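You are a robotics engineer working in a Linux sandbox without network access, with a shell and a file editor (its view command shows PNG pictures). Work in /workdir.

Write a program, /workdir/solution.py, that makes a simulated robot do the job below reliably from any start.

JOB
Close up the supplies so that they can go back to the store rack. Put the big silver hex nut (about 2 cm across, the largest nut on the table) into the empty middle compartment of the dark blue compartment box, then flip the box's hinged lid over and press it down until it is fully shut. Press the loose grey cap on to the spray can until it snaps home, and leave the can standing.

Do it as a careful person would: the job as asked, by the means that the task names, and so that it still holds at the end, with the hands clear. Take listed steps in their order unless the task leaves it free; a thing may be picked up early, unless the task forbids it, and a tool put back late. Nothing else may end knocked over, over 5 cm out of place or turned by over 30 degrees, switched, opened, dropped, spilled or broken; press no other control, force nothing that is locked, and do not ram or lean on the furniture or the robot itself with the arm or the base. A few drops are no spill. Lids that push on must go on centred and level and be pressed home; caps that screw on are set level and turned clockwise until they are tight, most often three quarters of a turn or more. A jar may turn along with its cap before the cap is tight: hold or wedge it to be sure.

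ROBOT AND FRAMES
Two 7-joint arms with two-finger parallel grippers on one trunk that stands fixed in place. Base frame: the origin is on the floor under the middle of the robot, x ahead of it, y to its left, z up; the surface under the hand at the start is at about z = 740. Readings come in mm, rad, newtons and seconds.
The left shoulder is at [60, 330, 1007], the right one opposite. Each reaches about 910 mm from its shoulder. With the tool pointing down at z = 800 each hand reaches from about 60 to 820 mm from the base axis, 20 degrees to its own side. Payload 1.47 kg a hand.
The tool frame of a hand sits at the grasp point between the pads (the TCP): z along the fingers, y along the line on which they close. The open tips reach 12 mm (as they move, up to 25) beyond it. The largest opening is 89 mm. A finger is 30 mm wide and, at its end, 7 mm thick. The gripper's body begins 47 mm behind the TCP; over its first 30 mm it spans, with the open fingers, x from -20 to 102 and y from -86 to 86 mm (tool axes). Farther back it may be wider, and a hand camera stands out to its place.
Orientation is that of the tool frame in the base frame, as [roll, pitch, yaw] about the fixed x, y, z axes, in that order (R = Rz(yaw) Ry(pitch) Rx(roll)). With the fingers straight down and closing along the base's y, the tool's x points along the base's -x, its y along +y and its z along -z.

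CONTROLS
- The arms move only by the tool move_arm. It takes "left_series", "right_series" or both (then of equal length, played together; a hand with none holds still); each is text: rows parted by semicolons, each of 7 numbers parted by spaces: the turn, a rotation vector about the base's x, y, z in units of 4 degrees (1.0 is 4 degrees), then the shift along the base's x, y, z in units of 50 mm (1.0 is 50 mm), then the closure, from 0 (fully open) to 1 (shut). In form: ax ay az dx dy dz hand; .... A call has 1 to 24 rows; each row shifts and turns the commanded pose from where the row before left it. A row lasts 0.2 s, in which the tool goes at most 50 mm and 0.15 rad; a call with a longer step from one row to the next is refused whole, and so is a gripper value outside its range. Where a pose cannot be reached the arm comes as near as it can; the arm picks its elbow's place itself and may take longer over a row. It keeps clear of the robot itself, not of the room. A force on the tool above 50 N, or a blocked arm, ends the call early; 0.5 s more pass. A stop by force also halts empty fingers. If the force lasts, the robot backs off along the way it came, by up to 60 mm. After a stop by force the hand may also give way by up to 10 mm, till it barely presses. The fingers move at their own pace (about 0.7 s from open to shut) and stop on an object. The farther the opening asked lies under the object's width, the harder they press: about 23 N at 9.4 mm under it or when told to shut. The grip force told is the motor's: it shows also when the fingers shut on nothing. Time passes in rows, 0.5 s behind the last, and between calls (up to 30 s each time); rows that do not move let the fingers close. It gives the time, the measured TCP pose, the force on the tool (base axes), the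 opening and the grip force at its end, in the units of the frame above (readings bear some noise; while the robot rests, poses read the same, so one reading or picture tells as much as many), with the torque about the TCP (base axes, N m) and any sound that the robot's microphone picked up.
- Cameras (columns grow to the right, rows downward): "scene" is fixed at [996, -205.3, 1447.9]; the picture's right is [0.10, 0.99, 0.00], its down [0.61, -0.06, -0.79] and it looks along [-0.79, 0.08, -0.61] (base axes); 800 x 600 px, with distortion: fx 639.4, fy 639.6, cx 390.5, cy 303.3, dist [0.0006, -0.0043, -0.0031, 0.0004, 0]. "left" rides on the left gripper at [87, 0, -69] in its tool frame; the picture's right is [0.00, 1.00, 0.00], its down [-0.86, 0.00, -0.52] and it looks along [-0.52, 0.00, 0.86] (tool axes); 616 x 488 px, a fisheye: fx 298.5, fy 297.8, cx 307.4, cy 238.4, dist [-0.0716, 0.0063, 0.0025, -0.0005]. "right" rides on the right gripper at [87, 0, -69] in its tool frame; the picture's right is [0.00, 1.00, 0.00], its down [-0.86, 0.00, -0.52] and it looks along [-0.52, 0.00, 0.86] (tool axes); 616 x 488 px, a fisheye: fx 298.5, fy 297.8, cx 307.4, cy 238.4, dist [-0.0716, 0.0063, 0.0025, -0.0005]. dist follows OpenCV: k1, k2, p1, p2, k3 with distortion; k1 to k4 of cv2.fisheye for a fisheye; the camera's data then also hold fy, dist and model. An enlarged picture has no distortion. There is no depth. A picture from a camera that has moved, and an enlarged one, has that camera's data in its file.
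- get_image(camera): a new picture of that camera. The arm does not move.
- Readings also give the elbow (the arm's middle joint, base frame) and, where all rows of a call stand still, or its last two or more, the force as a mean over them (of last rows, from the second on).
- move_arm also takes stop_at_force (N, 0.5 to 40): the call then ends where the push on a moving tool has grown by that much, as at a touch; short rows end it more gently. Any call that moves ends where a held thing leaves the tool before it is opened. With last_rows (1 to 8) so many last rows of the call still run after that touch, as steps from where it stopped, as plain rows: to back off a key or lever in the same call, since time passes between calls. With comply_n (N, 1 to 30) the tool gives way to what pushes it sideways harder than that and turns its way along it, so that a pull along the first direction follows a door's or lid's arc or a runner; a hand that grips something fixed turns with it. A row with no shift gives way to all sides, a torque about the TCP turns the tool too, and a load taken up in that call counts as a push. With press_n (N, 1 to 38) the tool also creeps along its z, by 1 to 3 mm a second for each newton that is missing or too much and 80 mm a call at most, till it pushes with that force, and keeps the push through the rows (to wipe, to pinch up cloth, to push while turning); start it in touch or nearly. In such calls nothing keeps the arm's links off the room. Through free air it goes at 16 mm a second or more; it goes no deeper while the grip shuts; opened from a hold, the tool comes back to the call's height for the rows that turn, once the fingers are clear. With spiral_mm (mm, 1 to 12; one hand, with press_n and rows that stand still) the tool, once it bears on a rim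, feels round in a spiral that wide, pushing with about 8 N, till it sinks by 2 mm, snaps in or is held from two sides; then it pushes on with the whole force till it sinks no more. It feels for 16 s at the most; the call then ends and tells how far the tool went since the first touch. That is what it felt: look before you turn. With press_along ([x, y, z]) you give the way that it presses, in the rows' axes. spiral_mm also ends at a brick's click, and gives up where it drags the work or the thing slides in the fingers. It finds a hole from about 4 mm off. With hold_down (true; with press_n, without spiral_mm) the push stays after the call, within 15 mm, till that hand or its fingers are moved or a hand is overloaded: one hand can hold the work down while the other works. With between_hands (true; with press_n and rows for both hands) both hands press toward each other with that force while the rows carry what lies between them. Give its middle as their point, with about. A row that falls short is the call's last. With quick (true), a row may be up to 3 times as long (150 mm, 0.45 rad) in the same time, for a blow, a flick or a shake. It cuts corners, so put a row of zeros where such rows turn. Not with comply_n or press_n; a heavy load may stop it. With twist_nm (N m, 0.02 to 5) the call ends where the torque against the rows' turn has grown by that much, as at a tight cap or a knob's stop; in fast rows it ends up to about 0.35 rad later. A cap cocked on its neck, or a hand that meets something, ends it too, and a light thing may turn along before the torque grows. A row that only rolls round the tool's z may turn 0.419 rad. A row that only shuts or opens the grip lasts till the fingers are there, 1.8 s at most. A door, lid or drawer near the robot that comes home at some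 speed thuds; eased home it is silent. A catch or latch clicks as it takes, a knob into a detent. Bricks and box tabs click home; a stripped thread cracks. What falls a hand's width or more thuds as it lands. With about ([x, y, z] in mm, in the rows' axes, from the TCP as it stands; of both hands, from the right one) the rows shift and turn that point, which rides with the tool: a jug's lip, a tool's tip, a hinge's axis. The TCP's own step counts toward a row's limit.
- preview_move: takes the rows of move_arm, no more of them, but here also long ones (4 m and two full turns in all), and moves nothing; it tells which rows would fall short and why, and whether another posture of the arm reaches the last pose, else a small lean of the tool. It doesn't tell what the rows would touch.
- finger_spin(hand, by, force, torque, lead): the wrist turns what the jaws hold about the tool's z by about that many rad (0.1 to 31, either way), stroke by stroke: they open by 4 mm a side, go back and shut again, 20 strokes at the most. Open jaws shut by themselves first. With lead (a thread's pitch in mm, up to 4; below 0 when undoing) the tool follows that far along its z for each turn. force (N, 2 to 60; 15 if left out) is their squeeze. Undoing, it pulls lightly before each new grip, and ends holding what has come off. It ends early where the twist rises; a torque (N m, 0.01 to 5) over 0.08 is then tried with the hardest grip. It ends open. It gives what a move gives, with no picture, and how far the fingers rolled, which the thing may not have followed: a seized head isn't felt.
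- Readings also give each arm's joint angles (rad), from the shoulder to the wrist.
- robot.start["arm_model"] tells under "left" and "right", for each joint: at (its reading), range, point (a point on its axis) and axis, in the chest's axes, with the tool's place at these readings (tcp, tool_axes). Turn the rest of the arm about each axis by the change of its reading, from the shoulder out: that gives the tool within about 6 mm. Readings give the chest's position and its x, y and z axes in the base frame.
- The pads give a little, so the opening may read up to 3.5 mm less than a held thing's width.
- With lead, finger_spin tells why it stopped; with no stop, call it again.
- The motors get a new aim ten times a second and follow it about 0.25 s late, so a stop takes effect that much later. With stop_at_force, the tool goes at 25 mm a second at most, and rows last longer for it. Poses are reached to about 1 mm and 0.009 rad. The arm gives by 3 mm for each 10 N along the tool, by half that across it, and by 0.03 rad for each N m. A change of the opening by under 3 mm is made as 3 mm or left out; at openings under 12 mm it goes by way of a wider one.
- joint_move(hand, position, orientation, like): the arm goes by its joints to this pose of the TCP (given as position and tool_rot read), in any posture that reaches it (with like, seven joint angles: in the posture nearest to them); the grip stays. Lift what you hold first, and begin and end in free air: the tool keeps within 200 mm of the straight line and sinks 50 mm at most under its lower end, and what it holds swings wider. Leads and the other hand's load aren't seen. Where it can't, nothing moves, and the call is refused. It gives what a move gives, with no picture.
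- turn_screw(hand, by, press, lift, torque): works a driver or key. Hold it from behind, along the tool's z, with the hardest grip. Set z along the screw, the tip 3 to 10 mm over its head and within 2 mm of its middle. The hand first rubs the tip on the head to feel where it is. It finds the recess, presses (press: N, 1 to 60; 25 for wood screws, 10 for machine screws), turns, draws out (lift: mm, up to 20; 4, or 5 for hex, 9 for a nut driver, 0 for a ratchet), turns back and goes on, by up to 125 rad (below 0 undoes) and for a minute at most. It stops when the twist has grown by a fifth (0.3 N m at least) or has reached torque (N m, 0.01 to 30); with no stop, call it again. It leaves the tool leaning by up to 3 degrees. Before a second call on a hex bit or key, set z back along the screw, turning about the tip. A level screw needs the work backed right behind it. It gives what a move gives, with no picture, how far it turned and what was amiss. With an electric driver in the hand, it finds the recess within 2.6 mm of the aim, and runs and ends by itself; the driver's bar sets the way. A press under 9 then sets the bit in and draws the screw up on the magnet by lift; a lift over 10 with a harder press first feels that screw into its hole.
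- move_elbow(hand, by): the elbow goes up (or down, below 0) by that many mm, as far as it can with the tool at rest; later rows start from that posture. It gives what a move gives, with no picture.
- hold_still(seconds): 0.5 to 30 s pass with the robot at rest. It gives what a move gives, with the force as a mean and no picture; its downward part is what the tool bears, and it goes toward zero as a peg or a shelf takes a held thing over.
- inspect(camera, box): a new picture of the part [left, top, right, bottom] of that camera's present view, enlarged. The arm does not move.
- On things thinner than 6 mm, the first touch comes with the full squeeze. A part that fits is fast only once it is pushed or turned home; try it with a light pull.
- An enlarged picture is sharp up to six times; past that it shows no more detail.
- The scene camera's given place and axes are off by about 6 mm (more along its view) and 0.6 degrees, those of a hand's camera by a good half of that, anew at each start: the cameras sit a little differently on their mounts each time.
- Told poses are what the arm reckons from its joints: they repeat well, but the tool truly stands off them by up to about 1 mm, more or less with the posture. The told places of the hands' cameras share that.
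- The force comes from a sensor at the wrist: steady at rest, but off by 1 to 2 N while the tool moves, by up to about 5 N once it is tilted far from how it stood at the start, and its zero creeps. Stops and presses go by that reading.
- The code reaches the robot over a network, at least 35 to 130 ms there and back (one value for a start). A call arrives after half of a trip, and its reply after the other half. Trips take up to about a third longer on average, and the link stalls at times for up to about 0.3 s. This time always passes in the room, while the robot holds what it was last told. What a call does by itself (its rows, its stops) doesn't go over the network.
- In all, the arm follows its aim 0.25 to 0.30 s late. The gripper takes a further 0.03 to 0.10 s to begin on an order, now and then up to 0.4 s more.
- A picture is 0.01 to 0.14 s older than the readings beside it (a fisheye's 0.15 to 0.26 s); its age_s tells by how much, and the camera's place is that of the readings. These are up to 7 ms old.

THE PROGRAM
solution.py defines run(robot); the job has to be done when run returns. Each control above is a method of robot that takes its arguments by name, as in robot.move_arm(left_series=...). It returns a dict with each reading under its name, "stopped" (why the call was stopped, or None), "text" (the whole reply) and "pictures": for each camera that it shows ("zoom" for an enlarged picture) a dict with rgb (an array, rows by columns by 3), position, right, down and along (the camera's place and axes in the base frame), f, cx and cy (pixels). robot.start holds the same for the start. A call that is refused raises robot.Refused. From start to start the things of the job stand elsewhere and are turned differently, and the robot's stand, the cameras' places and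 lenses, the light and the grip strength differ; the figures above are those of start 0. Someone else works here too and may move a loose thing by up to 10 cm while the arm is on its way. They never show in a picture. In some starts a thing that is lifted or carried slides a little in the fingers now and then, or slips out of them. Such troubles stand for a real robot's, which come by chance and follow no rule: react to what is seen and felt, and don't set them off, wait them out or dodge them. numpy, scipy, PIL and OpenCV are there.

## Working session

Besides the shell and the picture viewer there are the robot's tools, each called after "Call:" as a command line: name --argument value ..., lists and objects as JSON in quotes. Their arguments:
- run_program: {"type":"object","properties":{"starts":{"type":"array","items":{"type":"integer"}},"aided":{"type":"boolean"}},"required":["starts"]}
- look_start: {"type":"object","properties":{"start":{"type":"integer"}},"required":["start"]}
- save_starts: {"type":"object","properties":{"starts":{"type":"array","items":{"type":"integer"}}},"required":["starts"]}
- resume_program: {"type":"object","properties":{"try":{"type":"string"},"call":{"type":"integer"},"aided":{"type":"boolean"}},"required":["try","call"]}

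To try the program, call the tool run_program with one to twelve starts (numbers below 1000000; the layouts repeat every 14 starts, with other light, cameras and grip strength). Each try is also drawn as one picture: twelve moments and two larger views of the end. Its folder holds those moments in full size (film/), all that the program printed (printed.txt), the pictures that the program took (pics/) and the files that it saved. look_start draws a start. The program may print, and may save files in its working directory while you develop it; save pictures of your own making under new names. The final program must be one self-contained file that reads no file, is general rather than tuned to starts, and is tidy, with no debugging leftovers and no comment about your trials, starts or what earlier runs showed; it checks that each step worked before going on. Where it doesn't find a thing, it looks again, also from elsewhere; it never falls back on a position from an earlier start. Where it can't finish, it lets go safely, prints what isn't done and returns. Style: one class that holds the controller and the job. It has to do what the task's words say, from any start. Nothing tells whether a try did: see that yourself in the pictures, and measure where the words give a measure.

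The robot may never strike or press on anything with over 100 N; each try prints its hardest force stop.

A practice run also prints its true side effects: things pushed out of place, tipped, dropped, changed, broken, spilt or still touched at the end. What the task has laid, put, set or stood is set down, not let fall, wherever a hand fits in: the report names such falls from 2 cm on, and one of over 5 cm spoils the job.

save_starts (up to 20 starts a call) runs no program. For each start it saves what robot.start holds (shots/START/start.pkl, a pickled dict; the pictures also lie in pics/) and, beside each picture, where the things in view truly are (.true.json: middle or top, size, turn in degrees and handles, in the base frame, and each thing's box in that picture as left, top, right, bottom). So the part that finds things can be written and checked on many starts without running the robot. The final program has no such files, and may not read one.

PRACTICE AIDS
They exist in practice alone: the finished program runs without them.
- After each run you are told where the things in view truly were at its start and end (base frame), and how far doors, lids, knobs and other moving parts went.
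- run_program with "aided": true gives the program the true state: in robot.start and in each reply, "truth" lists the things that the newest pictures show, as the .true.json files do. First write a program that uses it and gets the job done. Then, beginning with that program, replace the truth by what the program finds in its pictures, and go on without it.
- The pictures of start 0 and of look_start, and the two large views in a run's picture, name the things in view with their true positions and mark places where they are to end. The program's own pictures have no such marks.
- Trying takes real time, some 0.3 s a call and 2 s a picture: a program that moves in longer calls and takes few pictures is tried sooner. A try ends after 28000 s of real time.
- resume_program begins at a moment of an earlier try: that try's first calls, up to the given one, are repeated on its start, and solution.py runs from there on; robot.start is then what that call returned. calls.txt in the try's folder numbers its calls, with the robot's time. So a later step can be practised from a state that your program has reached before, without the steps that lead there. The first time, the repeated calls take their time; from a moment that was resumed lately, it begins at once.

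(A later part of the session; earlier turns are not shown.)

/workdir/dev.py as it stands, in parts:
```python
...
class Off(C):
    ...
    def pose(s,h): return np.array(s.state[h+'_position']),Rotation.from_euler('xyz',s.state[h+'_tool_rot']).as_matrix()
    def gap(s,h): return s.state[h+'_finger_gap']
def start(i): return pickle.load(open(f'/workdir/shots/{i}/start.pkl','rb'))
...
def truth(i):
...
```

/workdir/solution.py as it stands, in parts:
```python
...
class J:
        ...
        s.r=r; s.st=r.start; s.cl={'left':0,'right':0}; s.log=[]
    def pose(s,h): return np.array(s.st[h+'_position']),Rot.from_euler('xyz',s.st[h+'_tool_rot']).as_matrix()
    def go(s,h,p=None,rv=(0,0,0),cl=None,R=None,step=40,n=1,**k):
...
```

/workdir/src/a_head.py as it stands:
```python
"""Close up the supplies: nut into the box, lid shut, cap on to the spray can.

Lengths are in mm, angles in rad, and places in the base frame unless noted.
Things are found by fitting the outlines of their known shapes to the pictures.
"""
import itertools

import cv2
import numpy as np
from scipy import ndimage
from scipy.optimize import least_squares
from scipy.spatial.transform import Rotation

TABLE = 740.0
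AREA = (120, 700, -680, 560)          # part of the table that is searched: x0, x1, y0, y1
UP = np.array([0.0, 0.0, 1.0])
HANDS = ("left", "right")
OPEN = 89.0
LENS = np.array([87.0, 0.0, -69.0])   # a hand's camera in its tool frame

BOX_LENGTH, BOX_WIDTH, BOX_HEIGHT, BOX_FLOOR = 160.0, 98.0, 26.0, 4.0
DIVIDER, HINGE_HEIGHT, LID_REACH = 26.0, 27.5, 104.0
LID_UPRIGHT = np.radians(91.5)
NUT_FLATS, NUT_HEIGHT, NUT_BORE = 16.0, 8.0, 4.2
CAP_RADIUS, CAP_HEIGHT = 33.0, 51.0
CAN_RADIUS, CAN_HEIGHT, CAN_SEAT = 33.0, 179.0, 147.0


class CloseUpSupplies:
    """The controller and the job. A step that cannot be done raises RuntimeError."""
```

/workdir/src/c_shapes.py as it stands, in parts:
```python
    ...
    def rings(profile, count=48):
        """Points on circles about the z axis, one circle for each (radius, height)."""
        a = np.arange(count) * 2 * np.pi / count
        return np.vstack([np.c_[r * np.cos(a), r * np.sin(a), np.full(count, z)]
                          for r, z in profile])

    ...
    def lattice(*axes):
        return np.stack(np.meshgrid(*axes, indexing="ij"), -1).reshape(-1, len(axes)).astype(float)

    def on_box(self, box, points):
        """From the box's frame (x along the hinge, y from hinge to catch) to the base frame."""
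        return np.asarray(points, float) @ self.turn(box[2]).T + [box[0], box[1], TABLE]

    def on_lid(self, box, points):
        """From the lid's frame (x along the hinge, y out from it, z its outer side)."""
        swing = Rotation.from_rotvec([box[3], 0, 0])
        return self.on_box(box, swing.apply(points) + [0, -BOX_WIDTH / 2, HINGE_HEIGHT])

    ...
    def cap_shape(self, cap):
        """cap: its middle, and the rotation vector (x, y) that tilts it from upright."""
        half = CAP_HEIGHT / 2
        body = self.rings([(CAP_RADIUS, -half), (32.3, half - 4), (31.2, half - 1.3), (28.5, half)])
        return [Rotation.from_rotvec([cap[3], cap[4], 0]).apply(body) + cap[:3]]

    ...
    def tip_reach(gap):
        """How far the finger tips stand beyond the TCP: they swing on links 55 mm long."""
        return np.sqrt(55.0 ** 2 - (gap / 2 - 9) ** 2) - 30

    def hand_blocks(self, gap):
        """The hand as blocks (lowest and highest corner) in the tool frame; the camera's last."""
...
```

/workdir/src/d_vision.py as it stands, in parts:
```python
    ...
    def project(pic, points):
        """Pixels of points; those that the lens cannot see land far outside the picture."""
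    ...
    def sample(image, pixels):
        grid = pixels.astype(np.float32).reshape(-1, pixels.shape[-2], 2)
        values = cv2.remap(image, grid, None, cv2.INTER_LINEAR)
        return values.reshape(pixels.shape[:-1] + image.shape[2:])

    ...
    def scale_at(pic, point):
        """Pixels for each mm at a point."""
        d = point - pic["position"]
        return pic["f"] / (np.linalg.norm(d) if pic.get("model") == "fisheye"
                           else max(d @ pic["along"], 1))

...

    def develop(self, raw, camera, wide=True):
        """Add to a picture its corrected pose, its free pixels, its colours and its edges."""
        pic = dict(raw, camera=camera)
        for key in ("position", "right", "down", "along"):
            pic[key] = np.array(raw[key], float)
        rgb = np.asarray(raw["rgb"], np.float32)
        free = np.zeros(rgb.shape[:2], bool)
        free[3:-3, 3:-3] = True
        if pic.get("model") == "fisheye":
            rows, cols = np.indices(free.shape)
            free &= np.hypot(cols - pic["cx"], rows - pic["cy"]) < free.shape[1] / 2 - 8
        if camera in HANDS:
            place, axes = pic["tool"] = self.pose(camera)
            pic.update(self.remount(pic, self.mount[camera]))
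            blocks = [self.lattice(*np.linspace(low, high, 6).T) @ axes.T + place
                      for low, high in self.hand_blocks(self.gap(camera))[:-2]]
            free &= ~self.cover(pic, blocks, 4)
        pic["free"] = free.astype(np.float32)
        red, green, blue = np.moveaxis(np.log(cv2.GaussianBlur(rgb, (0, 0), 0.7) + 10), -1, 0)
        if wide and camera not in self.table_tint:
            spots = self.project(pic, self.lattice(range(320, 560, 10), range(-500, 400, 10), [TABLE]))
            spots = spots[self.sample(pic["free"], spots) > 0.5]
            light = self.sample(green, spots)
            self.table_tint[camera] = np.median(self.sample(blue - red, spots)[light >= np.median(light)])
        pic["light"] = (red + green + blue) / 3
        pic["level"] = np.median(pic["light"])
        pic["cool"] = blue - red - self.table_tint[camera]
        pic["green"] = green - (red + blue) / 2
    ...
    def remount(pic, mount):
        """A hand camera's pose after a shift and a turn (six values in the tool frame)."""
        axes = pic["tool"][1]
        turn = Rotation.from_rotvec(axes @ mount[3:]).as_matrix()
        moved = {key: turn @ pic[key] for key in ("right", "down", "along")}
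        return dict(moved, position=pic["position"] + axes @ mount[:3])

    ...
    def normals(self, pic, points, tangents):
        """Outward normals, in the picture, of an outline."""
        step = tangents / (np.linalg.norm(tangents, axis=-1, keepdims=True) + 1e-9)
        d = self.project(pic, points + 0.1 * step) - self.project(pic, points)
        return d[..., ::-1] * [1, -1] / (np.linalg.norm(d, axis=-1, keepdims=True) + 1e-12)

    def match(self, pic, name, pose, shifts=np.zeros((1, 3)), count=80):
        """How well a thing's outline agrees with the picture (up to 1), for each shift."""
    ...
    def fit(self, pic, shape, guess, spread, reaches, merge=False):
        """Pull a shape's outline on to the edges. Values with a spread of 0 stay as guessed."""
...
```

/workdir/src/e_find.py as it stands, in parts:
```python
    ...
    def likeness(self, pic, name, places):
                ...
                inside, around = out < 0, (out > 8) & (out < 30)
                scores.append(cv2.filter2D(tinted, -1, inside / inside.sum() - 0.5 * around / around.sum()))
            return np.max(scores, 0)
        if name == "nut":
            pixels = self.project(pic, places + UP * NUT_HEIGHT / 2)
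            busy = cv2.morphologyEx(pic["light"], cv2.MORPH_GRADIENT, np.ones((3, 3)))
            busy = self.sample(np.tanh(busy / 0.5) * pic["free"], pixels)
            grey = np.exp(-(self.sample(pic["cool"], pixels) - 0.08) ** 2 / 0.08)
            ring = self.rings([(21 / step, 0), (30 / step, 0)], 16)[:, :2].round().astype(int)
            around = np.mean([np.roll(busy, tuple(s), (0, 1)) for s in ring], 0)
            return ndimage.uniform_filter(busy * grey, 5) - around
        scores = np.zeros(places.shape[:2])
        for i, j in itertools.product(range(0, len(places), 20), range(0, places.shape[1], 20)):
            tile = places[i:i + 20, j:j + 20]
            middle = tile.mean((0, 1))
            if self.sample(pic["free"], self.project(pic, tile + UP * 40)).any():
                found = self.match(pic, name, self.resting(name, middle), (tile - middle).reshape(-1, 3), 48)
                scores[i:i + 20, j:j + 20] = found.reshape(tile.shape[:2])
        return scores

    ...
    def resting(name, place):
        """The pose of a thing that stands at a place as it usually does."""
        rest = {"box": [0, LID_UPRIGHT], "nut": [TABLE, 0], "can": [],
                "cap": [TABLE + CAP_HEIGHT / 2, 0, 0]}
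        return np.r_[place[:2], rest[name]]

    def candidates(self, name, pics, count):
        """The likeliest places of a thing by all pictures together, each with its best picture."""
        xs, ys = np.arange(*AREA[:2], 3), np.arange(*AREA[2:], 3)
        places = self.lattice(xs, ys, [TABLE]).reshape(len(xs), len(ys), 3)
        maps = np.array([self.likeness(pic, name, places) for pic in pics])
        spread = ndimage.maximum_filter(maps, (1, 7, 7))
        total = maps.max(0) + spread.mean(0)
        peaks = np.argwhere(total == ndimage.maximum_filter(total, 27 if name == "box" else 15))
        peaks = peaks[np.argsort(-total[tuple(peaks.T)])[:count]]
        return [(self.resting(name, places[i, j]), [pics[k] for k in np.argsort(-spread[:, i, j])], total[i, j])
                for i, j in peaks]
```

View /workdir/v/m.png

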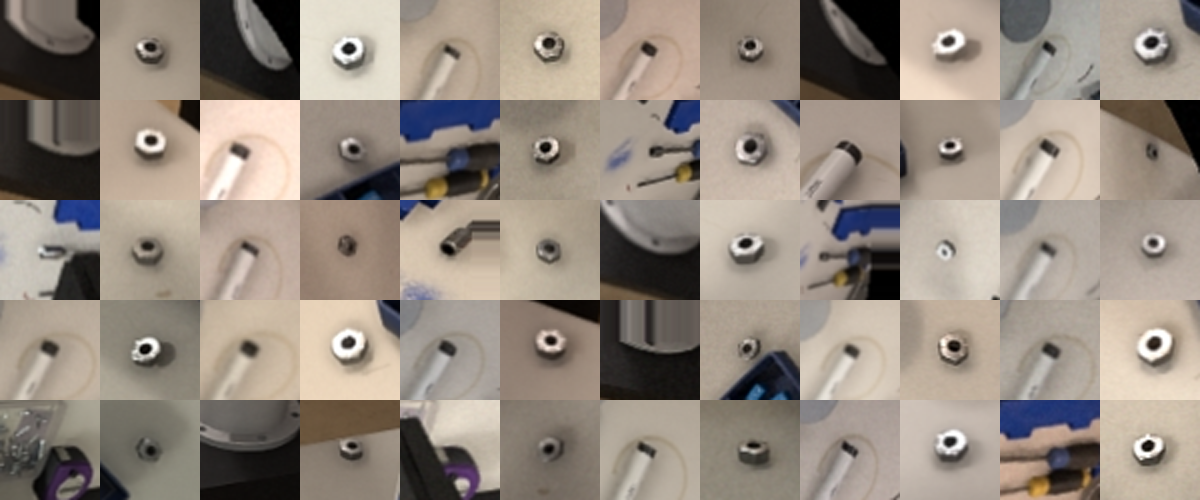

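```bash
cd /workdir && python3 - <<'EOF'
s=open('src/e_find.py').read()
s=s.replace('''            ring = self.rings([(21 / step, 0), (30 / step, 0)], 16)[:, :2].round().astype(int)
            around = np.mean([np.roll(busy, tuple(s), (0, 1)) for s in ring], 0)
            return ndimage.uniform_filter(busy * grey, 5) - around
''','''            light = self.sample(pic["light"], pixels)

            def around(values, *radii):
                ring = self.rings([(r / step, 0) for r in radii], 12)[:, :2].round().astype(int)
                return np.array([np.roll(values, tuple(shift), (0, 1)) for shift in ring])
            hole = np.tanh(2 * (np.sort(around(light, 6), 0)[1] - light)) * busy * grey
            return (ndimage.uniform_filter(busy * grey, 5) - around(busy, 21, 30).mean(0)
                    + 0.4 * ndimage.maximum_filter(hole, 3))
''')
s=s.replace('each with its best picture','each with its best cameras')
s=s.replace('''        return [(self.resting(name, places[i, j]), [pics[k] for k in np.argsort(-spread[:, i, j])], total[i, j])
                for i, j in peaks]
''','''        return [(self.resting(name, places[i, j]),
                 [pics[k]["camera"] for k in np.argsort(-spread[:, i, j])]) for i, j in peaks]

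    def locate(self, pic, name, guess, radius):
        """The pose of a thing near a guess, and how well it agrees with the picture."""
        poses = [np.array(guess, float)]
        if name == "nut":
            poses = [np.r_[guess[:3], yaw] for yaw in np.radians(range(0, 60, 15))]
        elif name == "box" and radius > 20:
            poses = [np.r_[guess[:2], yaw, guess[3]] for yaw in np.radians(range(0, 360, 6))]
        step, spread, reaches = {"box": (4, [20, 20, 0.3, 0.1], (8, 4, 2, 1)),
                                 "nut": (0.6, [5, 5, 0, 0.3], (1.2, 0.7, 0.4)),
                                 "can": (1, [5, 5], (2, 1, 0.6)),
                                 "cap": (1, [5, 5, 0, 0, 0], (3, 1.5, 0.8))}[name]
        offsets = np.arange(-radius, radius + step / 2, step)
        shifts = self.lattice(offsets, offsets, [0])
        scale = self.scale_at(pic, np.vstack(self.shapes[name](guess)).mean(0))
        soft = dict(pic, edges=cv2.GaussianBlur(pic["edges"], (0, 0), max(0.5, 0.4 * step * scale)))
        scores = np.array([self.match(soft, name, pose, shifts) for pose in poses])
        fits = []
        for k in np.argsort(-scores.max(1))[:2]:
            pose = np.r_[poses[k][:2] + shifts[scores[k].argmax(), :2], poses[k][2:]]
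            pose = self.fit(pic, self.shapes[name], pose, spread, reaches, merge=name == "box")
            fits.append((pose, self.match(pic, name, pose, count=200)[0]))
        return max(fits, key=lambda found: found[1])

    def examine(self, camera, name, guess, radius):
        """Enlarge the place where a thing should be. If it is there, note and return its pose."""
        corners = np.vstack(self.shapes[name](guess))
        margin = self.rings([(radius + 6, 0)], 8)
        pic = self.zoom(camera, (corners + margin[:, None]).reshape(-1, 3))
        if pic is None:
            return None
        pose, score = self.locate(pic, name, guess, radius)
        if score < ENOUGH[name]:
            return None
        self.known[name] = pose
        return pose

    def find(self, *names):
        """Find things anywhere on the table, from other viewpoints if need be."""
        missing = list(names)
        for viewpoint in (None,) + VIEWPOINTS:
            if viewpoint:
                self.stand_by(HANDS, viewpoint)
            pics = [self.look(camera) for camera in ("scene",) + HANDS]
            missing = [name for name in missing if not self.pick_out(name, pics)]
            if not missing:
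                return
        raise RuntimeError("did not find the " + " or the ".join(missing))

    def pick_out(self, name, pics):
        """Examine the likeliest places of a thing until it shows at one of them."""
        found = self.candidates(name, pics, 6 if name == "nut" else 2)
        tries = [(guess, cameras[0]) for guess, cameras in found]
        tries += [(guess, cameras[1]) for guess, cameras in found[:2]]
        radius = 40 if name == "box" else 20
        return any(self.examine(camera, name, guess, radius) is not None for guess, camera in tries)

    def calibrate(self, hand):
        """Find how a hand's camera sits on its mount, from the outline of the open fingers."""
        g, t = self.gap(hand) / 2, self.tip_reach(self.gap(hand))
        edges = np.array([[(8, g + 14.4, t - 34), (8, g + 14.2, t - 16)],
                          [(16, g + 7.3, t - 16), (16, g + 7.3, t - 6)],
                          [(10, g + 1, t), (-10, g + 1, t)],
                          [(-15, g + 0.6, t - 7), (-15, g + 0.6, t - 34)]])
        edges = np.concatenate([edges[:, ::-1], edges * [1, -1, 1]])
        points = np.vstack([np.linspace(a, b, 12) for a, b in edges])
        tangents = np.repeat(edges[:, 1] - edges[:, 0], 12, axis=0)
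        # The fingers stay dark while the background changes, so the brightest of
        # several pictures shows them against a light ground.
        brightest = self.robot.start["pictures"][hand]["rgb"]
        for _ in range(4):
            self.go(hand, self.aim[hand] + [-25, 30 * SIDE[hand], 10, 0, 0, 0])
            self.mount[hand] = np.zeros(6)
            pic = self.look(hand)
            brightest = np.maximum(brightest, pic["rgb"])
            place, axes = pic["tool"]
            self.mount[hand], share = self.fit_mount(pic, brightest, points @ axes.T + place, tangents @ axes.T)
            if share > 0.85:
                return

    def fit_mount(self, pic, rgb, points, tangents):
        """The mount that puts dark-to-light edges at the points, and the share of them that do."""
        grey = rgb.mean(-1).astype(np.float32)
        normal = self.normals(pic, points, tangents)
        shifts = self.lattice(np.arange(-11, 11, 0.8), np.arange(-9, 9, 0.8), np.arange(-14, 14, 0.8))
        pixels = self.project(pic, points - (shifts @ pic["tool"][1].T)[:, None])
        inner, outer = (self.sample(grey, pixels + s * normal) + 10 for s in (-2, 2))
        contrast = np.clip(np.log(outer / inner), -0.1, 0.5) * (inner < 80)
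        mount = np.r_[shifts[contrast.mean(1).argmax()], 0, 0, 0]
        spread = np.array([4, 4, 4, 0.003, 0.003, 0.003])
        for _ in range(3):
            pixels = self.project(dict(pic, **self.remount(pic, mount)), points)
            profile = self.sample(grey, pixels[:, None] + np.linspace(-3, 3, 25)[:, None] * normal[:, None])
            dark, light = profile[:, :3].mean(1), profile[:, -3:].mean(1)
            offset = 3 - 6 * np.clip((profile.T - dark) / (light - dark + 1e-6), 0, 1).mean(0)
            clear = light > 2 * dark + 10

            def misfit(values):
                moved = self.project(dict(pic, **self.remount(pic, values * spread)), points) - pixels
                return np.r_[3 * clear * ((moved * normal).sum(1) - offset), values]
            mount = least_squares(misfit, mount / spread, loss="soft_l1").x * spread
        return mount, np.mean(clear & (np.abs(offset) < 0.7))
''')
open('src/e_find.py','w').write(s)

s=open('src/d_vision.py').read()
s=s.replace('''    def develop(self''','''    def look(self, camera):
        return self.develop(self.robot.get_image(camera=camera)["pictures"][camera], camera)

    def zoom(self, camera, points):
        """An enlarged picture of some points, or None if they are out of the camera's view."""
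        view = dict(self.first_view[camera])
        if camera in HANDS:
            (then, axes_then), (now, axes_now) = view["tool"], self.pose(camera)
            turn = axes_now @ axes_then.T
            view.update({key: turn @ view[key] for key in ("right", "down", "along")},
                        position=now + turn @ (view["position"] - then), tool=(now, axes_now))
            view.update(self.remount(view, self.mount[camera]))
        pixels = self.project(view, points)
        size = np.array(view["rgb"].shape[1::-1])
        if np.all((pixels > 0) & (pixels < size), axis=1).mean() < 0.4:
            return None
        pixels = pixels[pixels[:, 0] > -1e4]
        middle = (pixels.min(0) + pixels.max(0)) / 2
        half = np.maximum(np.ptp(pixels, axis=0) / 2, size[1] / 12)
        box = np.clip([middle - half, middle + half], 0, size).round().astype(int).ravel().tolist()
        try:
            return self.develop(self.robot.inspect(camera=camera, box=box)["pictures"]["zoom"], camera)
        except self.robot.Refused:
            return None

    def develop(self''').replace(', wide=True','').replace('if wide and camera','if camera')
open('src/d_vision.py','w').write(s)

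s=open('src/a_head.py').read()
s=s.replace('''OPEN = 89.0
''','''SIDE = {"left": 1, "right": -1}
OPEN = 89.0
''').replace('''

class Close''','''
ENOUGH = {"box": 0.55, "nut": 0.5, "can": 0.35, "cap": 0.4}   # agreement at which a thing counts as seen

# Places of the left hand, mirrored for the right: x, y, z and the wrist's twist.
PARKED = (300, 440, 1100, -1.6)
VIEWPOINTS = ((330, 170, 1120, -2.5), (480, 170, 1100, -2.5), (330, 420, 1120, -2.4),
              (420, 200, 1100, 0.3), (330, 330, 1100, 1.6))


class Close''')
s+='''    def __init__(self, robot):
        self.robot = robot
        self.state = robot.start
        self.shapes = {"box": self.box_shape, "nut": self.nut_shape,
                       "can": self.can_shape, "cap": self.cap_shape}
        self.known = {}
        self.sounds = []
        self.table_tint = {}
        self.mount = {hand: np.zeros(6) for hand in HANDS}
        self.opening = {hand: OPEN for hand in HANDS}
        self.shoulder, self.aim = {}, {}
        for hand in HANDS:
            arm = robot.start["arm_model"][hand]
            self.shoulder[hand] = np.add(self.state["chest position"], arm["point"][0])
            twist = self.state[hand + "_joint angles"][6] * np.sign(arm["axis"][6][2])
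            self.aim[hand] = self.measured(hand, self.bearing(hand, self.pose(hand)[0]) + twist)
        self.first_view = {camera: self.develop(raw, camera)
                           for camera, raw in robot.start["pictures"].items()}

'''
open('src/a_head.py','w').write(s)
EOF
cat > src/b_motion.py <<'EOF'
    # ------------------------------------------------------------------ motion
    # A stance of a hand is x, y, z of the TCP, the heading of the tool's x (not
    # wrapped, so that it tells the wrist's twist) and a lean from straight down
    # (a rotation vector's x and y).

    @staticmethod
    def wrap(angle, period=2 * np.pi):
        return (angle + period / 2) % period - period / 2

    def pose(self, hand):
        axes = Rotation.from_euler("xyz", self.state[hand + "_tool_rot"]).as_matrix()
        return np.array(self.state[hand + "_position"], float), axes

    def gap(self, hand):
        return self.state[hand + "_finger_gap"]

    def axes_of(self, stance):
        lean = Rotation.from_rotvec([stance[4], stance[5], 0]).as_matrix()
        return lean @ self.turn(stance[3]) * [1, -1, -1]

    def measured(self, hand, near_heading):
        place, axes = self.pose(hand)
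        lean = Rotation.align_vectors([axes[:, 2]], [-UP])[0]
        x = lean.inv().apply(axes[:, 0])
        heading = near_heading + self.wrap(np.arctan2(x[1], x[0]) - near_heading)
        return np.r_[place, heading, lean.as_rotvec()[:2]]

    def bearing(self, hand, place):
        return np.arctan2(place[1] - self.shoulder[hand][1], place[0] - self.shoulder[hand][0])

    def span(self, hand, place):
        return np.linalg.norm(place[:2] - self.shoulder[hand][:2])

    def stance(self, hand, point, heading, lean=(0, 0), offset=(0, 0, 0)):
        """The stance, within the wrist's range, that puts a tool-frame offset at a point."""
        bearing = self.bearing(hand, point)
        stance = np.r_[point, bearing + self.wrap(heading - bearing), lean]
        stance[:3] -= self.axes_of(stance) @ offset
        return stance

    @staticmethod
    def raised(stance, by):
        return stance + [0, 0, by, 0, 0, 0]

    def rows(self, hand, path, step, turn_step=0.14):
        rows, last = [], self.aim[hand]
        for target in path:
            d = target - last
            count = max(1, np.linalg.norm(d[:3]) / step, np.linalg.norm(d[3:]) / turn_step)
            for stance in np.linspace(last, target, int(np.ceil(count)) + 1)[1:]:
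                turn = Rotation.from_matrix(self.axes_of(stance) @ self.axes_of(last).T)
                row = [*turn.as_rotvec(degrees=True) / 4, *(stance - last)[:3] / 50,
                       1 - self.opening[hand] / OPEN]
                rows.append(" ".join(f"{value:.5f}" for value in row))
                last = stance
        return rows

    def play(self, hand, path, step=40, **options):
        """Move through some stances. Returns why the move was stopped, or None."""
        rows = self.rows(hand, path, step)
        for first in range(0, len(rows), 24):
            self.state = self.robot.move_arm(**{hand + "_series": ";".join(rows[first:first + 24])}, **options)
            self.sounds += re.findall(r"snap|pop", str(self.state.get("heard", "")))
            if self.state["stopped"]:
                break
        done = np.linspace(self.aim[hand], path[-1], 2)[-1]
        twist = self.state[hand + "_joint angles"][6] * self.wrist_sense[hand]
        reached = self.measured(hand, self.bearing(hand, self.pose(hand)[0]) + twist)
        on_target = not self.state["stopped"] and self.near(reached, done, 1.3)
        self.aim[hand] = done if on_target else reached
        return self.state["stopped"]

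    @staticmethod
    def near(a, b, tolerance):
        return np.linalg.norm(a[:3] - b[:3]) < tolerance and np.linalg.norm(a[3:] - b[3:]) < tolerance / 100

    def go(self, hand, *path, **options):
        """Move through free air. Returns whether the last stance was reached."""
        if self.play(hand, path, **options):
            return False
        if not self.near(self.aim[hand], path[-1], 1.3) and self.near(self.aim[hand], path[-1], 25):
            self.play(hand, path[-1:], **options)
        return self.near(self.aim[hand], path[-1], 4)

    def grip(self, hand, opening):
        self.opening[hand] = opening
        self.play(hand, [self.aim[hand]])

    def touch_down(self, hand, lowest, step=2.5):
        """Sink until something is met, at most to a height. Returns whether it was met."""
        target = self.raised(self.aim[hand], lowest - self.aim[hand][2])
        return bool(self.play(hand, [target], step, stop_at_force=3))

    def press(self, hand, force):
        self.play(hand, [self.aim[hand]] * 6, press_n=force)

    def route(self, hand, target, load=0):
        """Up, across and down to a stance, over the things near the way; a load hangs that far."""
        start = self.aim[hand]
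        way = np.linspace(start[:2], target[:2], 30)
        tops = [TABLE + top for name, top, radius in (("box", 135, 220), ("can", 200, 160))
                if name not in self.known or np.linalg.norm(way - self.known[name][:2], axis=1).min() < radius]
        height = max(tops + [TABLE + 70]) + 45 + load
        path = [self.raised(stance, max(height - stance[2], 0)) for stance in (start, target)] + [target]
        return [b for a, b in zip([start] + path, path) if not self.near(a, b, 0.01)] or [target]

    def reachable(self, hand, path):
        rows = self.rows(hand, path, step=250, turn_step=0.8)
        return "short" not in self.robot.preview_move(**{hand + "_series": ";".join(rows[:24])})["text"]

    def rise(self, hand, height):
        """Go straight up to a height over the table, unless the hand is there already."""
        if self.aim[hand][2] < TABLE + height - 5:
            self.go(hand, self.raised(self.aim[hand], TABLE + height - self.aim[hand][2]))

    def stand_by(self, hands, place):
        """Take hands to their own sides, first the one that is in the other's way."""
        for hand in sorted(hands, key=lambda h: self.aim[h][1] * SIDE[h]):
            point = np.array(place[:3]) * [1, SIDE[hand], 1]
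            twist = place[3] * SIDE[hand]
            if place is PARKED:
                twist = np.clip(self.aim[hand][3] - self.bearing(hand, self.aim[hand]), -2, 2)
            target = self.stance(hand, point, self.bearing(hand, point) + twist)
            if not self.near(self.aim[hand], target, 10):
                self.go(hand, *self.route(hand, target))

    def take_turn(self, *places):
        """The hand that best reaches some places. The other one gets out of its way."""
        hand, other = sorted(HANDS, key=lambda h: max(abs(self.span(h, p) - 400) for p in places))
        self.stand_by([other], PARKED)
        return hand

EOF
python3 - <<'EOF'
s=open('/workdir/src/b_motion.py').read()
s=s.replace('''        done = np.linspace(self.aim[hand], path[-1], 2)[-1]
        twist = self.state[hand + "_joint angles"][6] * self.wrist_sense[hand]
        reached = self.measured(hand, self.bearing(hand, self.pose(hand)[0]) + twist)
        on_target = not self.state["stopped"] and self.near(reached, done, 1.3)
        self.aim[hand] = done if on_target else reached
''','''        reached = self.measured(hand)
        on_target = not self.state["stopped"] and self.near(reached, path[-1], 1.3)
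        self.aim[hand] = path[-1] if on_target else reached
''').replace('''    def measured(self, hand, near_heading):
        place, axes = self.pose(hand)
''','''    def measured(self, hand):
        place, axes = self.pose(hand)
        wrist_axis = self.robot.start["arm_model"][hand]["axis"][6]
        about = self.bearing(hand, place) + self.state[hand + "_joint angles"][6] * np.sign(wrist_axis[2])
''').replace('near_heading','about')
open('/workdir/src/b_motion.py','w').write(s)
s=open('/workdir/src/a_head.py').read()
a=s.index('        self.shoulder, self.aim');b=s.index('        self.first_view')
s=s[:a]+'''        self.shoulder = {hand: np.add(self.state["chest position"], arm["point"][0])
                         for hand, arm in robot.start["arm_model"].items()}
        self.aim = {hand: self.measured(hand) for hand in HANDS}
'''+s[b:]
s=s.replace('import itertools\n','import itertools\nimport re\n')
open('/workdir/src/a_head.py','w').write(s)
EOF
cat > src/f_plan.py <<'EOF'
    # ---------------------------------------------------------------- planning

    def obstacles(self, *names):
        """Points on the surfaces of known things."""
        points = [np.zeros((0, 3))]
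        for name in set(names) & set(self.known):
            pose = self.known[name]
            if name == "box":
                a, b = BOX_LENGTH / 2, BOX_WIDTH / 2
                along, across, heights = np.arange(-a, a + 1, 4), np.arange(-b, b, 4), (14, BOX_HEIGHT)
                walls = [-a, 3 - a, -DIVIDER - 1, 1 - DIVIDER, DIVIDER - 1, DIVIDER + 1, a - 3, a]
                points += [self.on_box(pose, self.lattice(along, [-b, 3 - b, b - 3, b], heights)),
                           self.on_box(pose, self.lattice(walls, across, heights)),
                           self.on_lid(pose, self.lattice(along, np.arange(0, LID_REACH + 1, 8), [0]))]
            elif name == "can":
                profile = [(CAN_RADIUS, z) for z in range(6, 150, 10)] + [(25, 158), (17, 167), (8, CAN_HEIGHT)]
                points.append(self.rings(profile, 32) + [*pose, TABLE])
            else:
                corners = self.cap_shape(pose)[0]
                points += [corners, np.linspace(corners[:48], corners[48:96], 6).reshape(-1, 3)]
        return np.vstack(points)

    def clearance(self, stance, gap, points):
        """The least distance between the hand and some points."""
        local = (points - stance[:3]) @ self.axes_of(stance)
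        local = local[np.abs(local[:, :2]).max(1) < 130, None]
        blocks = self.hand_blocks(gap)
        out = np.maximum(blocks[:, 0] - local, local - blocks[:, 1])
        distance = np.linalg.norm(np.maximum(out, 0), axis=-1) + np.minimum(out.max(-1), 0)
        return distance.min(initial=100)

    def choose(self, hand, paths, gap, points, room, load=0):
        """Of some paths, the reachable one with the most room and the least lean and twist."""
        def effort(path):
            twist = path[0][3] - self.bearing(hand, path[0])
            now = self.aim[hand][3] - self.bearing(hand, self.aim[hand])
            return 20 * np.linalg.norm(path[0][4:]) + 0.4 * abs(twist - now) + 6 * max(abs(twist) - 2.1, 0)

        ranked = []
        for index, path in enumerate(paths):
            free = min(self.clearance(stance, gap, points) for stance in path)
            if free > 1:
                ranked.append((effort(path) + 15 * max(1 - free / room, 0), index))
        for _, index in sorted(ranked)[:25]:
            if self.reachable(hand, self.route(hand, paths[index][0], load) + paths[index][1:]):
                return paths[index]
        raise RuntimeError("no way for the hand to get there")

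    @staticmethod
    def leans(*angles):
        """Upright, and leaning by each angle in eight directions."""
        ways = np.arange(8) * np.pi / 4
        return [np.zeros(2)] + [a * np.array([np.cos(w), np.sin(w)]) for a in angles for w in ways]

    def survey(self, hand, name, load=0):
        """Hold the hand's camera over a thing and measure it; search for it if it has gone."""
        height = {"box": 260, "nut": 200, "can": 245, "cap": 245}[name]
        for _ in range(3):
            if name not in self.known:
                self.find(name)
            lens = np.r_[self.known[name][:2], TABLE + height + load - LENS[2]]
            if name == "nut" and self.apart("nut", "can") < 200:
                lens[2] += 45
            views = [[self.stance(hand, lens, self.aim[hand][3] + a, offset=LENS - [20, 0, 0])]
                     for a in np.radians(range(0, 360, 30))]
            view = self.choose(hand, views, OPEN, self.obstacles(), 1, load)[0]
            self.go(hand, *self.route(hand, view, load))
            for radius in (20, 60):
                if self.examine(hand, name, self.known[name], radius) is not None:
                    return self.known[name]
            del self.known[name]
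        raise RuntimeError(f"could not make out the {name} from above")

    def apart(self, a, b):
        if a not in self.known or b not in self.known:
            return 0.0
        return np.linalg.norm(self.known[a][:2] - self.known[b][:2])

    def still_there(self, hand, name, tolerance):
        """Measure a thing again from where the hand is. Returns whether it has stayed."""
        before = self.known[name]
        now = self.examine(hand, name, before, 12)
        return now is not None and np.linalg.norm(now[:2] - before[:2]) < tolerance

    def check_neighbours(self, hand, name, *others):
        """Make sure of the places of the other things before the hand goes down to one."""
        for other in others:
            cameras = (hand, "scene") if self.apart(name, other) < 250 else ("scene", hand)
            if other not in self.known or all(self.examine(camera, other, self.known[other], 20) is None
                                              for camera in cameras):
                self.pick_out(other, [self.look(camera) for camera in ("scene",) + HANDS])

EOF
cat > src/g_job.py <<'EOF'
    # ----------------------------------------------------------------- the nut

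    def in_box_frame(self, place):
        box = self.known["box"]
        return (np.r_[place[:2] - box[:2], 0] @ self.turn(box[2]))[:2]

    def nut_is_home(self):
        return bool(np.all(np.abs(self.in_box_frame(self.known["nut"])) < [DIVIDER, BOX_WIDTH / 2]))

    def holds(self, hand, width):
        return self.opening[hand] == 0 and width - 5 < self.gap(hand) < width + 4

    def nut_grasp(self, hand, heading, lean):
        """The stance with the pads round the nut and their lowest corner just off the ground."""
        nut = self.known["nut"]
        stance = self.stance(hand, nut[:3], heading, lean, (0, 0, self.tip_reach(NUT_FLATS)))
        return self.raised(stance, 1.2 + np.abs(self.axes_of(stance)[2, :2]) @ [14, NUT_GAP / 2 + 7])

    def pick_nut(self, hand):
        """Returns whether the hand holds the nut, lifted."""
        nut = self.known["nut"]
        self.check_neighbours(hand, "nut", "box", "can", "cap")
        grasps = [[self.nut_grasp(hand, nut[3] + k * np.pi / 3, lean)]
                  for k in range(6) for lean in self.leans(0.1, 0.2, 0.3)]
        grasp = self.choose(hand, grasps, NUT_GAP, self.obstacles("box", "can", "cap"), 8)[0]
        self.opening[hand] = NUT_GAP
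        if not self.go(hand, *self.route(hand, self.raised(grasp, 32))):
            return False
        if not self.still_there(hand, "nut", 5) or abs(self.wrap(self.known["nut"][3] - nut[3], np.pi / 3)) > 0.2:
            return False
        grasp = self.nut_grasp(hand, grasp[3], grasp[4:])
        self.play(hand, [self.raised(grasp, 25), grasp], 5, stop_at_force=5)
        if self.aim[hand][2] > grasp[2] + 3:
            return False
        self.grip(hand, 0)
        if not self.holds(hand, NUT_FLATS):
            self.grip(hand, NUT_GAP)
            return False
        self.go(hand, self.raised(self.aim[hand], 40), step=15)
        return self.holds(hand, NUT_FLATS)

    def lay_nut_in(self, hand):
        """Set the held nut down on the floor of the middle compartment."""
        box = self.survey(hand, "box")
        if not self.holds(hand, NUT_FLATS):
            return
        self.check_neighbours(hand, "box", "can")
        hinge = self.turn(box[2])[:2, 0]
        release = self.gap(hand) + 7
        tips = (0, 0, self.tip_reach(NUT_FLATS))
        places = [[self.stance(hand, self.on_box(box, [0, out, BOX_FLOOR + 2]), box[2] + a, -lean * hinge, tips)]
                  for out in (8, 12, 16) for lean in (0, 0.08, 0.16, 0.22) for a in np.radians(range(0, 360, 15))]
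        place = self.choose(hand, places, release, self.obstacles("box", "can"), 7)[0]
        if not self.go(hand, *self.route(hand, self.raised(place, 155))) or not self.still_there(hand, "box", 3):
            return
        if not self.go(hand, self.raised(place, 35)):
            return
        self.touch_down(hand, place[2] - 5, step=4)
        if self.aim[hand][2] < place[2] + 9:
            self.play(hand, [self.raised(self.aim[hand], 0.7)])
            self.grip(hand, release)
            self.known["nut"] = np.r_[(place[:3] + self.axes_of(place) @ tips)[:2], TABLE + BOX_FLOOR, 0]

    def stow_nut(self):
        hand = None
        for _ in range(8):
            if not (hand and self.holds(hand, NUT_FLATS)):
                hand = self.take_turn(self.known["nut"], self.known["box"])
                self.survey(hand, "nut")
                if self.nut_is_home():
                    return
                self.pick_nut(hand)
            if self.holds(hand, NUT_FLATS):
                self.lay_nut_in(hand)
            self.rise(hand, 180)
        raise RuntimeError("too many tries")

    # ----------------------------------------------------------------- the lid

    def lid_stroke(self, hand, box, along, side, lean):
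        """Stances in which the shut fingers, from behind the lid, swing it nearly shut."""
        front = self.turn(box[2])[:, 1]
        heading = box[2] + side * np.pi / 2
        edge = 14 if side % 2 else 7
        angles = np.linspace(box[3] + 0.22, 0.14, 9)
        points = [self.on_lid(np.r_[box[:3], a], [along, 80, 3]) - edge * front for a in angles]
        path = [self.stance(hand, point, heading, lean, (0, 0, self.tip_reach(0))) for point in points]
        return [np.r_[stance[:3], path[0][3:]] for stance in path]

    def shut_lid(self):
        for _ in range(5):
            hand = self.take_turn(self.known["box"])
            box = self.survey(hand, "box")
            self.check_neighbours(hand, "box", "can")
            strokes = [self.lid_stroke(hand, box, along, side, lean)
                       for along in (0, -45, 45) for side in range(4) for lean in self.leans(0.2)]
            stroke = self.choose(hand, strokes, 0, self.obstacles("can"), 20)
            self.opening[hand] = 0
            if not self.go(hand, *self.route(hand, self.raised(stroke[0], 60))):
                continue
            if not self.still_there(hand, "box", 6):
                continue
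            self.go(hand, stroke[0], step=20)
            self.go(hand, *stroke[1:], step=12, stop_at_force=8)
            catch = self.on_box(box, [0, BOX_WIDTH / 2 - 16, HINGE_HEIGHT + 0.8])
            shut = self.stance(hand, catch, stroke[0][3], offset=(0, 0, self.tip_reach(0)))
            self.go(hand, self.raised(shut, 16), step=12)
            touched = self.touch_down(hand, shut[2] - 4, step=1.2)
            if touched:
                self.press(hand, 8)
            flush = touched and abs(self.pose(hand)[0][2] - shut[2]) < 2.5
            self.rise(hand, 200)
            self.known["box"] = np.r_[box[:3], 0]
            if flush and self.still_there(hand, "box", 15) and abs(self.known["box"][3]) < 0.08:
                return
        raise RuntimeError("too many tries")

    # ----------------------------------------------------------------- the cap

    def pick_cap(self, hand):
        self.check_neighbours(hand, "cap", "can", "box")
        hold = (0, 0, CAP_HOLD)
        grasps = [[self.stance(hand, self.known["cap"][:3], a, offset=hold)] for a in np.radians(range(0, 360, 10))]
        grasp = self.choose(hand, grasps, OPEN, self.obstacles("box", "can"), 25)[0]
        self.opening[hand] = OPEN
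        if not self.go(hand, *self.route(hand, self.raised(grasp, 55))) or not self.still_there(hand, "cap", 6):
            return
        grasp = self.stance(hand, self.known["cap"][:3], grasp[3], offset=hold)
        if not self.go(hand, self.raised(grasp, 35), grasp, step=5, stop_at_force=5):
            return
        self.grip(hand, 0)
        if self.holds(hand, 2 * CAP_RADIUS):
            self.go(hand, self.raised(self.aim[hand], 40), step=15)
        else:
            self.grip(hand, OPEN)

    def cap_in_hand(self, hand):
        """The held cap's middle and its axis, both in the tool frame."""
        place, axes = self.pose(hand)
        upright = self.cap_shape(np.zeros(5))[0] * [1, -1, -1]

        def shape(v):
            return [(Rotation.from_rotvec([0, v[3], 0]).apply(upright) + v[:3]) @ axes.T + place]
        pic = self.zoom(hand, np.vstack([shape([x, 0, CAP_HOLD + z, 0])[0] for x, z in ((8, 20), (-8, -5))]))
        v = self.fit(pic, shape, [0, 0, CAP_HOLD, 0], [3, 0.5, 6, 0.1], (8, 4, 2, 1, 0.6))
        print('inhand', v.round(3))
        return v[:3], Rotation.from_rotvec([0, v[3], 0]).apply(-UP)

    def seat_cap(self, hand):
        """Set the held cap on the can and press it. Returns whether it was left there."""
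        can = self.survey(hand, "can", load=20)
        if not self.holds(hand, 2 * CAP_RADIUS):
            return False
        middle, axis = self.cap_in_hand(hand)
        heading = self.aim[hand][3]
        lean = np.cross(self.axes_of([0, 0, 0, heading, 0, 0]) @ axis, UP)[:2]
        seat = self.stance(hand, np.r_[can, TABLE + CAN_SEAT + CAP_HEIGHT / 2], heading, lean, middle)
        if not self.go(hand, self.raised(seat, 55), self.raised(seat, 45)):
            return False
        touched = self.touch_down(hand, seat[2] - 6, step=3)
        print('seat', self.aim[hand][2] - seat[2])
        if not touched or self.aim[hand][2] > seat[2] + 6:
            return False
        self.sounds.clear()
        for force in (8, 14, 18):
            self.press(hand, force)
            if self.snapped() or self.aim[hand][2] < seat[2] - 5:
                break
        self.press(hand, 3)
        self.grip(hand, OPEN)
        return True

    def snapped(self):
        return self.sounds[-1:] == ["snap"]

    def cap_can(self):
        hand = None
        for _ in range(8):
            if not (hand and self.holds(hand, 2 * CAP_RADIUS)):
                hand = self.take_turn(self.known["cap"], self.known["can"])
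                self.survey(hand, "cap")
                self.pick_cap(hand)
            seated = self.holds(hand, 2 * CAP_RADIUS) and self.seat_cap(hand)
            self.rise(hand, 265)
            if seated and self.snapped():
                return
            if seated:
                raise RuntimeError("no snap")
        raise RuntimeError("too many tries")

    # ----------------------------------------------------------------- the job

    def run(self):
        for hand in HANDS:
            self.calibrate(hand)
        self.find("box", "can", "cap", "nut")
        for step in (self.stow_nut, self.shut_lid, self.cap_can):
            try:
                step()
            except RuntimeError as error:
                print("NOT DONE", step.__name__, error)
        self.stand_by(HANDS, PARKED)


def run(robot):
    CloseUpSupplies(robot).run()
EOF
sed -i 's/^CAP_RADIUS, CAP_HEIGHT = .*/&\nNUT_GAP = 32.0                        # opening with which the fingers go down round the nut\nCAP_HOLD = 16.0                       # from the TCP down to the middle of the held cap/' src/a_head.py
cat > dbg.py <<'EOF'


# ---- development wrapper
import pickle as _pk, time as _tm, traceback as _tb
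np.set_printoptions(precision=2, suppress=True, linewidth=200)
class _Dbg(CloseUpSupplies):
    log = []; truth = {}
    def t(self): return '%5.1f' % self.state['time']
    def develop(self, raw, camera):
        pic = super().develop(raw, camera); pic['n'] = len(self.log)
        self.log.append(dict(raw={k: v for k, v in raw.items() if k != 'rgb'}, camera=camera, mount=dict(self.mount), tint=dict(self.table_tint), known=dict(self.known),
                             state={k: v for k, v in self.state.items() if k not in ('pictures', 'truth', 'text')}, calls=[], truth=dict(self.truth), by=[f.name for f in _tb.extract_stack()[-8:]]))
        return pic
    def locate(self, pic, name, guess, radius):
        pose, score = super().locate(pic, name, guess, radius)
        self.log[pic['n']]['calls'].append((name, guess, radius, pose, score))
        print(self.t(), 'LOC', pic['n'], pic['camera'], name, 'r', radius, pose, 'score %.2f' % score, 'TRUE', self.truth.get(name))
        return pose, score
    def fit_mount(self, *a):
        m, s = super().fit_mount(*a); print('MOUNT', m[:3], np.degrees(m[3:]), s); return m, s
    def play(self, hand, path, step=40, **o):
        r = super().play(hand, path, step, **o); s = self.state
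        print(self.t(), hand[0], 'MOVE', path[-1], 'err', self.measured(hand)[:4] - path[-1][:4], o or '', 'F', s[hand + '_wrist_force'], 'gap', s[hand + '_finger_gap'], s[hand + '_finger_force'], 'STOP ' + str(r)[:110] if r else '')
        return r
    def choose(self, hand, paths, gap, points, *a, **k):
        p = super().choose(hand, paths, gap, points, *a, **k)
        if len(points): print('CHOSE', p[0], 'clear %.1f' % min(self.clearance(s, gap, points) for s in p))
        return p
class _Rob:
    def __init__(s, r): s.r = r; s.start = r.start; s.Refused = r.Refused; s.note(r.start)
    def note(s, x):
        for t in x.get('truth', []):
            n = {'nut': 'nut', 'lid': 'cap', 'spray can': 'can', 'parts organiser': 'box'}.get(t['name'])
            if n and 'centre' in t: _Dbg.truth[n] = (*t['centre'], round(float(np.radians(t['yaw'])), 2), t['tilt'])
    def __getattr__(s, n):
        def f(**k):
            x = getattr(s.r, n)(**k)
            if n == 'inspect': _Dbg.truth.clear()
            s.note(x)
            if x.get('heard'): print('HEARD', x['heard'])
            if n == 'preview_move' and 'short' in x['text']: print('PREVIEW', x['text'][:170])
            return x
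        return f
def run(robot):
    j = _Dbg(_Rob(robot))
    try: _main(j) if '_main' in globals() else j.run()
    finally:
        _pk.dump(j.log, open('log.pkl', 'wb')); print('cpu %.0f' % _tm.process_time()); print(' ' * 3000)
EOF
cat > build.sh <<'EOF'
#!/bin/bash
# build.sh [extra files]: joins the parts into solution.py
cd /workdir; cat src/*.py "$@" > solution.py; python3 -m py_compile solution.py
EOF
chmod +x build.sh; ./build.sh dbg.py
```

```text
(no output)
```

Call:
run_program --starts '[4]' --aided true

```text
start 4: the program ran to its end; ended at 147 s after 133 calls; force stops 0; side effects: spray paint/cap is still touched; picture: runs/009_start4/film.png
truly, at the start (base frame, mm): nut middle [486.0, -93.0, 744.0], turned 117.0 degrees; parts organiser top [392.0, -127.0, 743.0], turned 93.0 degrees; organiser lid middle [442.0, -124.0, 818.0], turned to 91.8 degrees (shut 0.0, open 92.0); spray can middle [291.0, 325.0, 829.0], turned 44.0 degrees; lid middle [430.0, 280.0, 766.0], turned -90.0 degrees; terminal block middle [358.0, -86.0, 750.0], turned 103.0 degrees; terminal block middle [389.0, -84.0, 750.0], turned 72.0 degrees; terminal block middle [376.0, -173.0, 750.0], turned 91.0 degrees; parts organiser middle [392.0, -127.0, 753.0], turned 93.0 degrees; terminal block middle [375.0, -73.0, 750.0], turned 86.0 degrees; terminal block middle [401.0, -163.0, 748.0], turned 92.0 degrees; terminal block middle [393.0, -184.0, 750.0], turned 103.0 degrees; terminal block middle [360.0, -190.0, 750.0], turned 118.0 degrees; terminal block middle [405.0, -66.0, 750.0], turned 81.0 degrees; terminal block middle [423.0, -77.0, 750.0], turned 84.0 degrees; terminal block middle [421.0, -186.0, 748.0], turned 64.0 degrees
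truly, at the end (base frame, mm): nut middle [388.0, -126.0, 748.0], turned 28.0 degrees; parts organiser top [393.0, -126.0, 743.0], turned 93.0 degrees; organiser lid middle [392.0, -126.0, 768.0], turned to -0.0 degrees (shut 0.0, open 92.0); spray can middle [291.0, 325.0, 829.0], turned 44.0 degrees; lid middle [302.0, 439.0, 1110.0], turned -4.0 degrees; rotary tool switch middle [555.0, 552.0, 786.0], slid to 0.0 (shut 0.0, open 8.0); sanding drum middle [562.0, 453.0, 761.0], turned to 0.0 degrees (shut 0.0, open 360.0); terminal block middle [361.0, -189.0, 750.0], turned 118.0 degrees; rotary tool middle [555.0, 548.0, 761.0], turned -86.0 degrees; plastic offcut middle [538.0, -329.0, 746.0], turned 151.0 degrees; marker pen middle [550.0, 345.0, 749.0], turned -20.0 degrees; terminal block middle [394.0, -183.0, 750.0], turned 103.0 degrees; terminal block middle [377.0, -172.0, 750.0], turned 91.0 degrees; sensor mount plate middle [575.0, -410.0, 746.0], turned -96.0 degrees
truly, parts that move: organiser lid turns from 0 (shut) to 92 (open) degrees: 91.8 at the start, -0 to 91.8 on the way, -0 at the end; rotary tool switch slides from 0 (shut) to 8 (open) mm: 0 at the start, 0 to 0 on the way, 0 at the end; glue gun switch slides from 0 (shut) to 8 (open) mm: 0 at the start, 0 to 0 on the way, 0 at the end; glue gun trigger slides from 0 (shut) to 8 (open) mm: -0 at the start, -0 to -0 on the way, -0 at the end; sanding drum turns from 0 (shut) to 360 (open) degrees: 0 at the start, 0 to 0 on the way, 0 at the end; tape hook slides from 0 (shut) to 58 (open) mm: -0 at the start, -0 to -0 on the way, -0 at the end
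```

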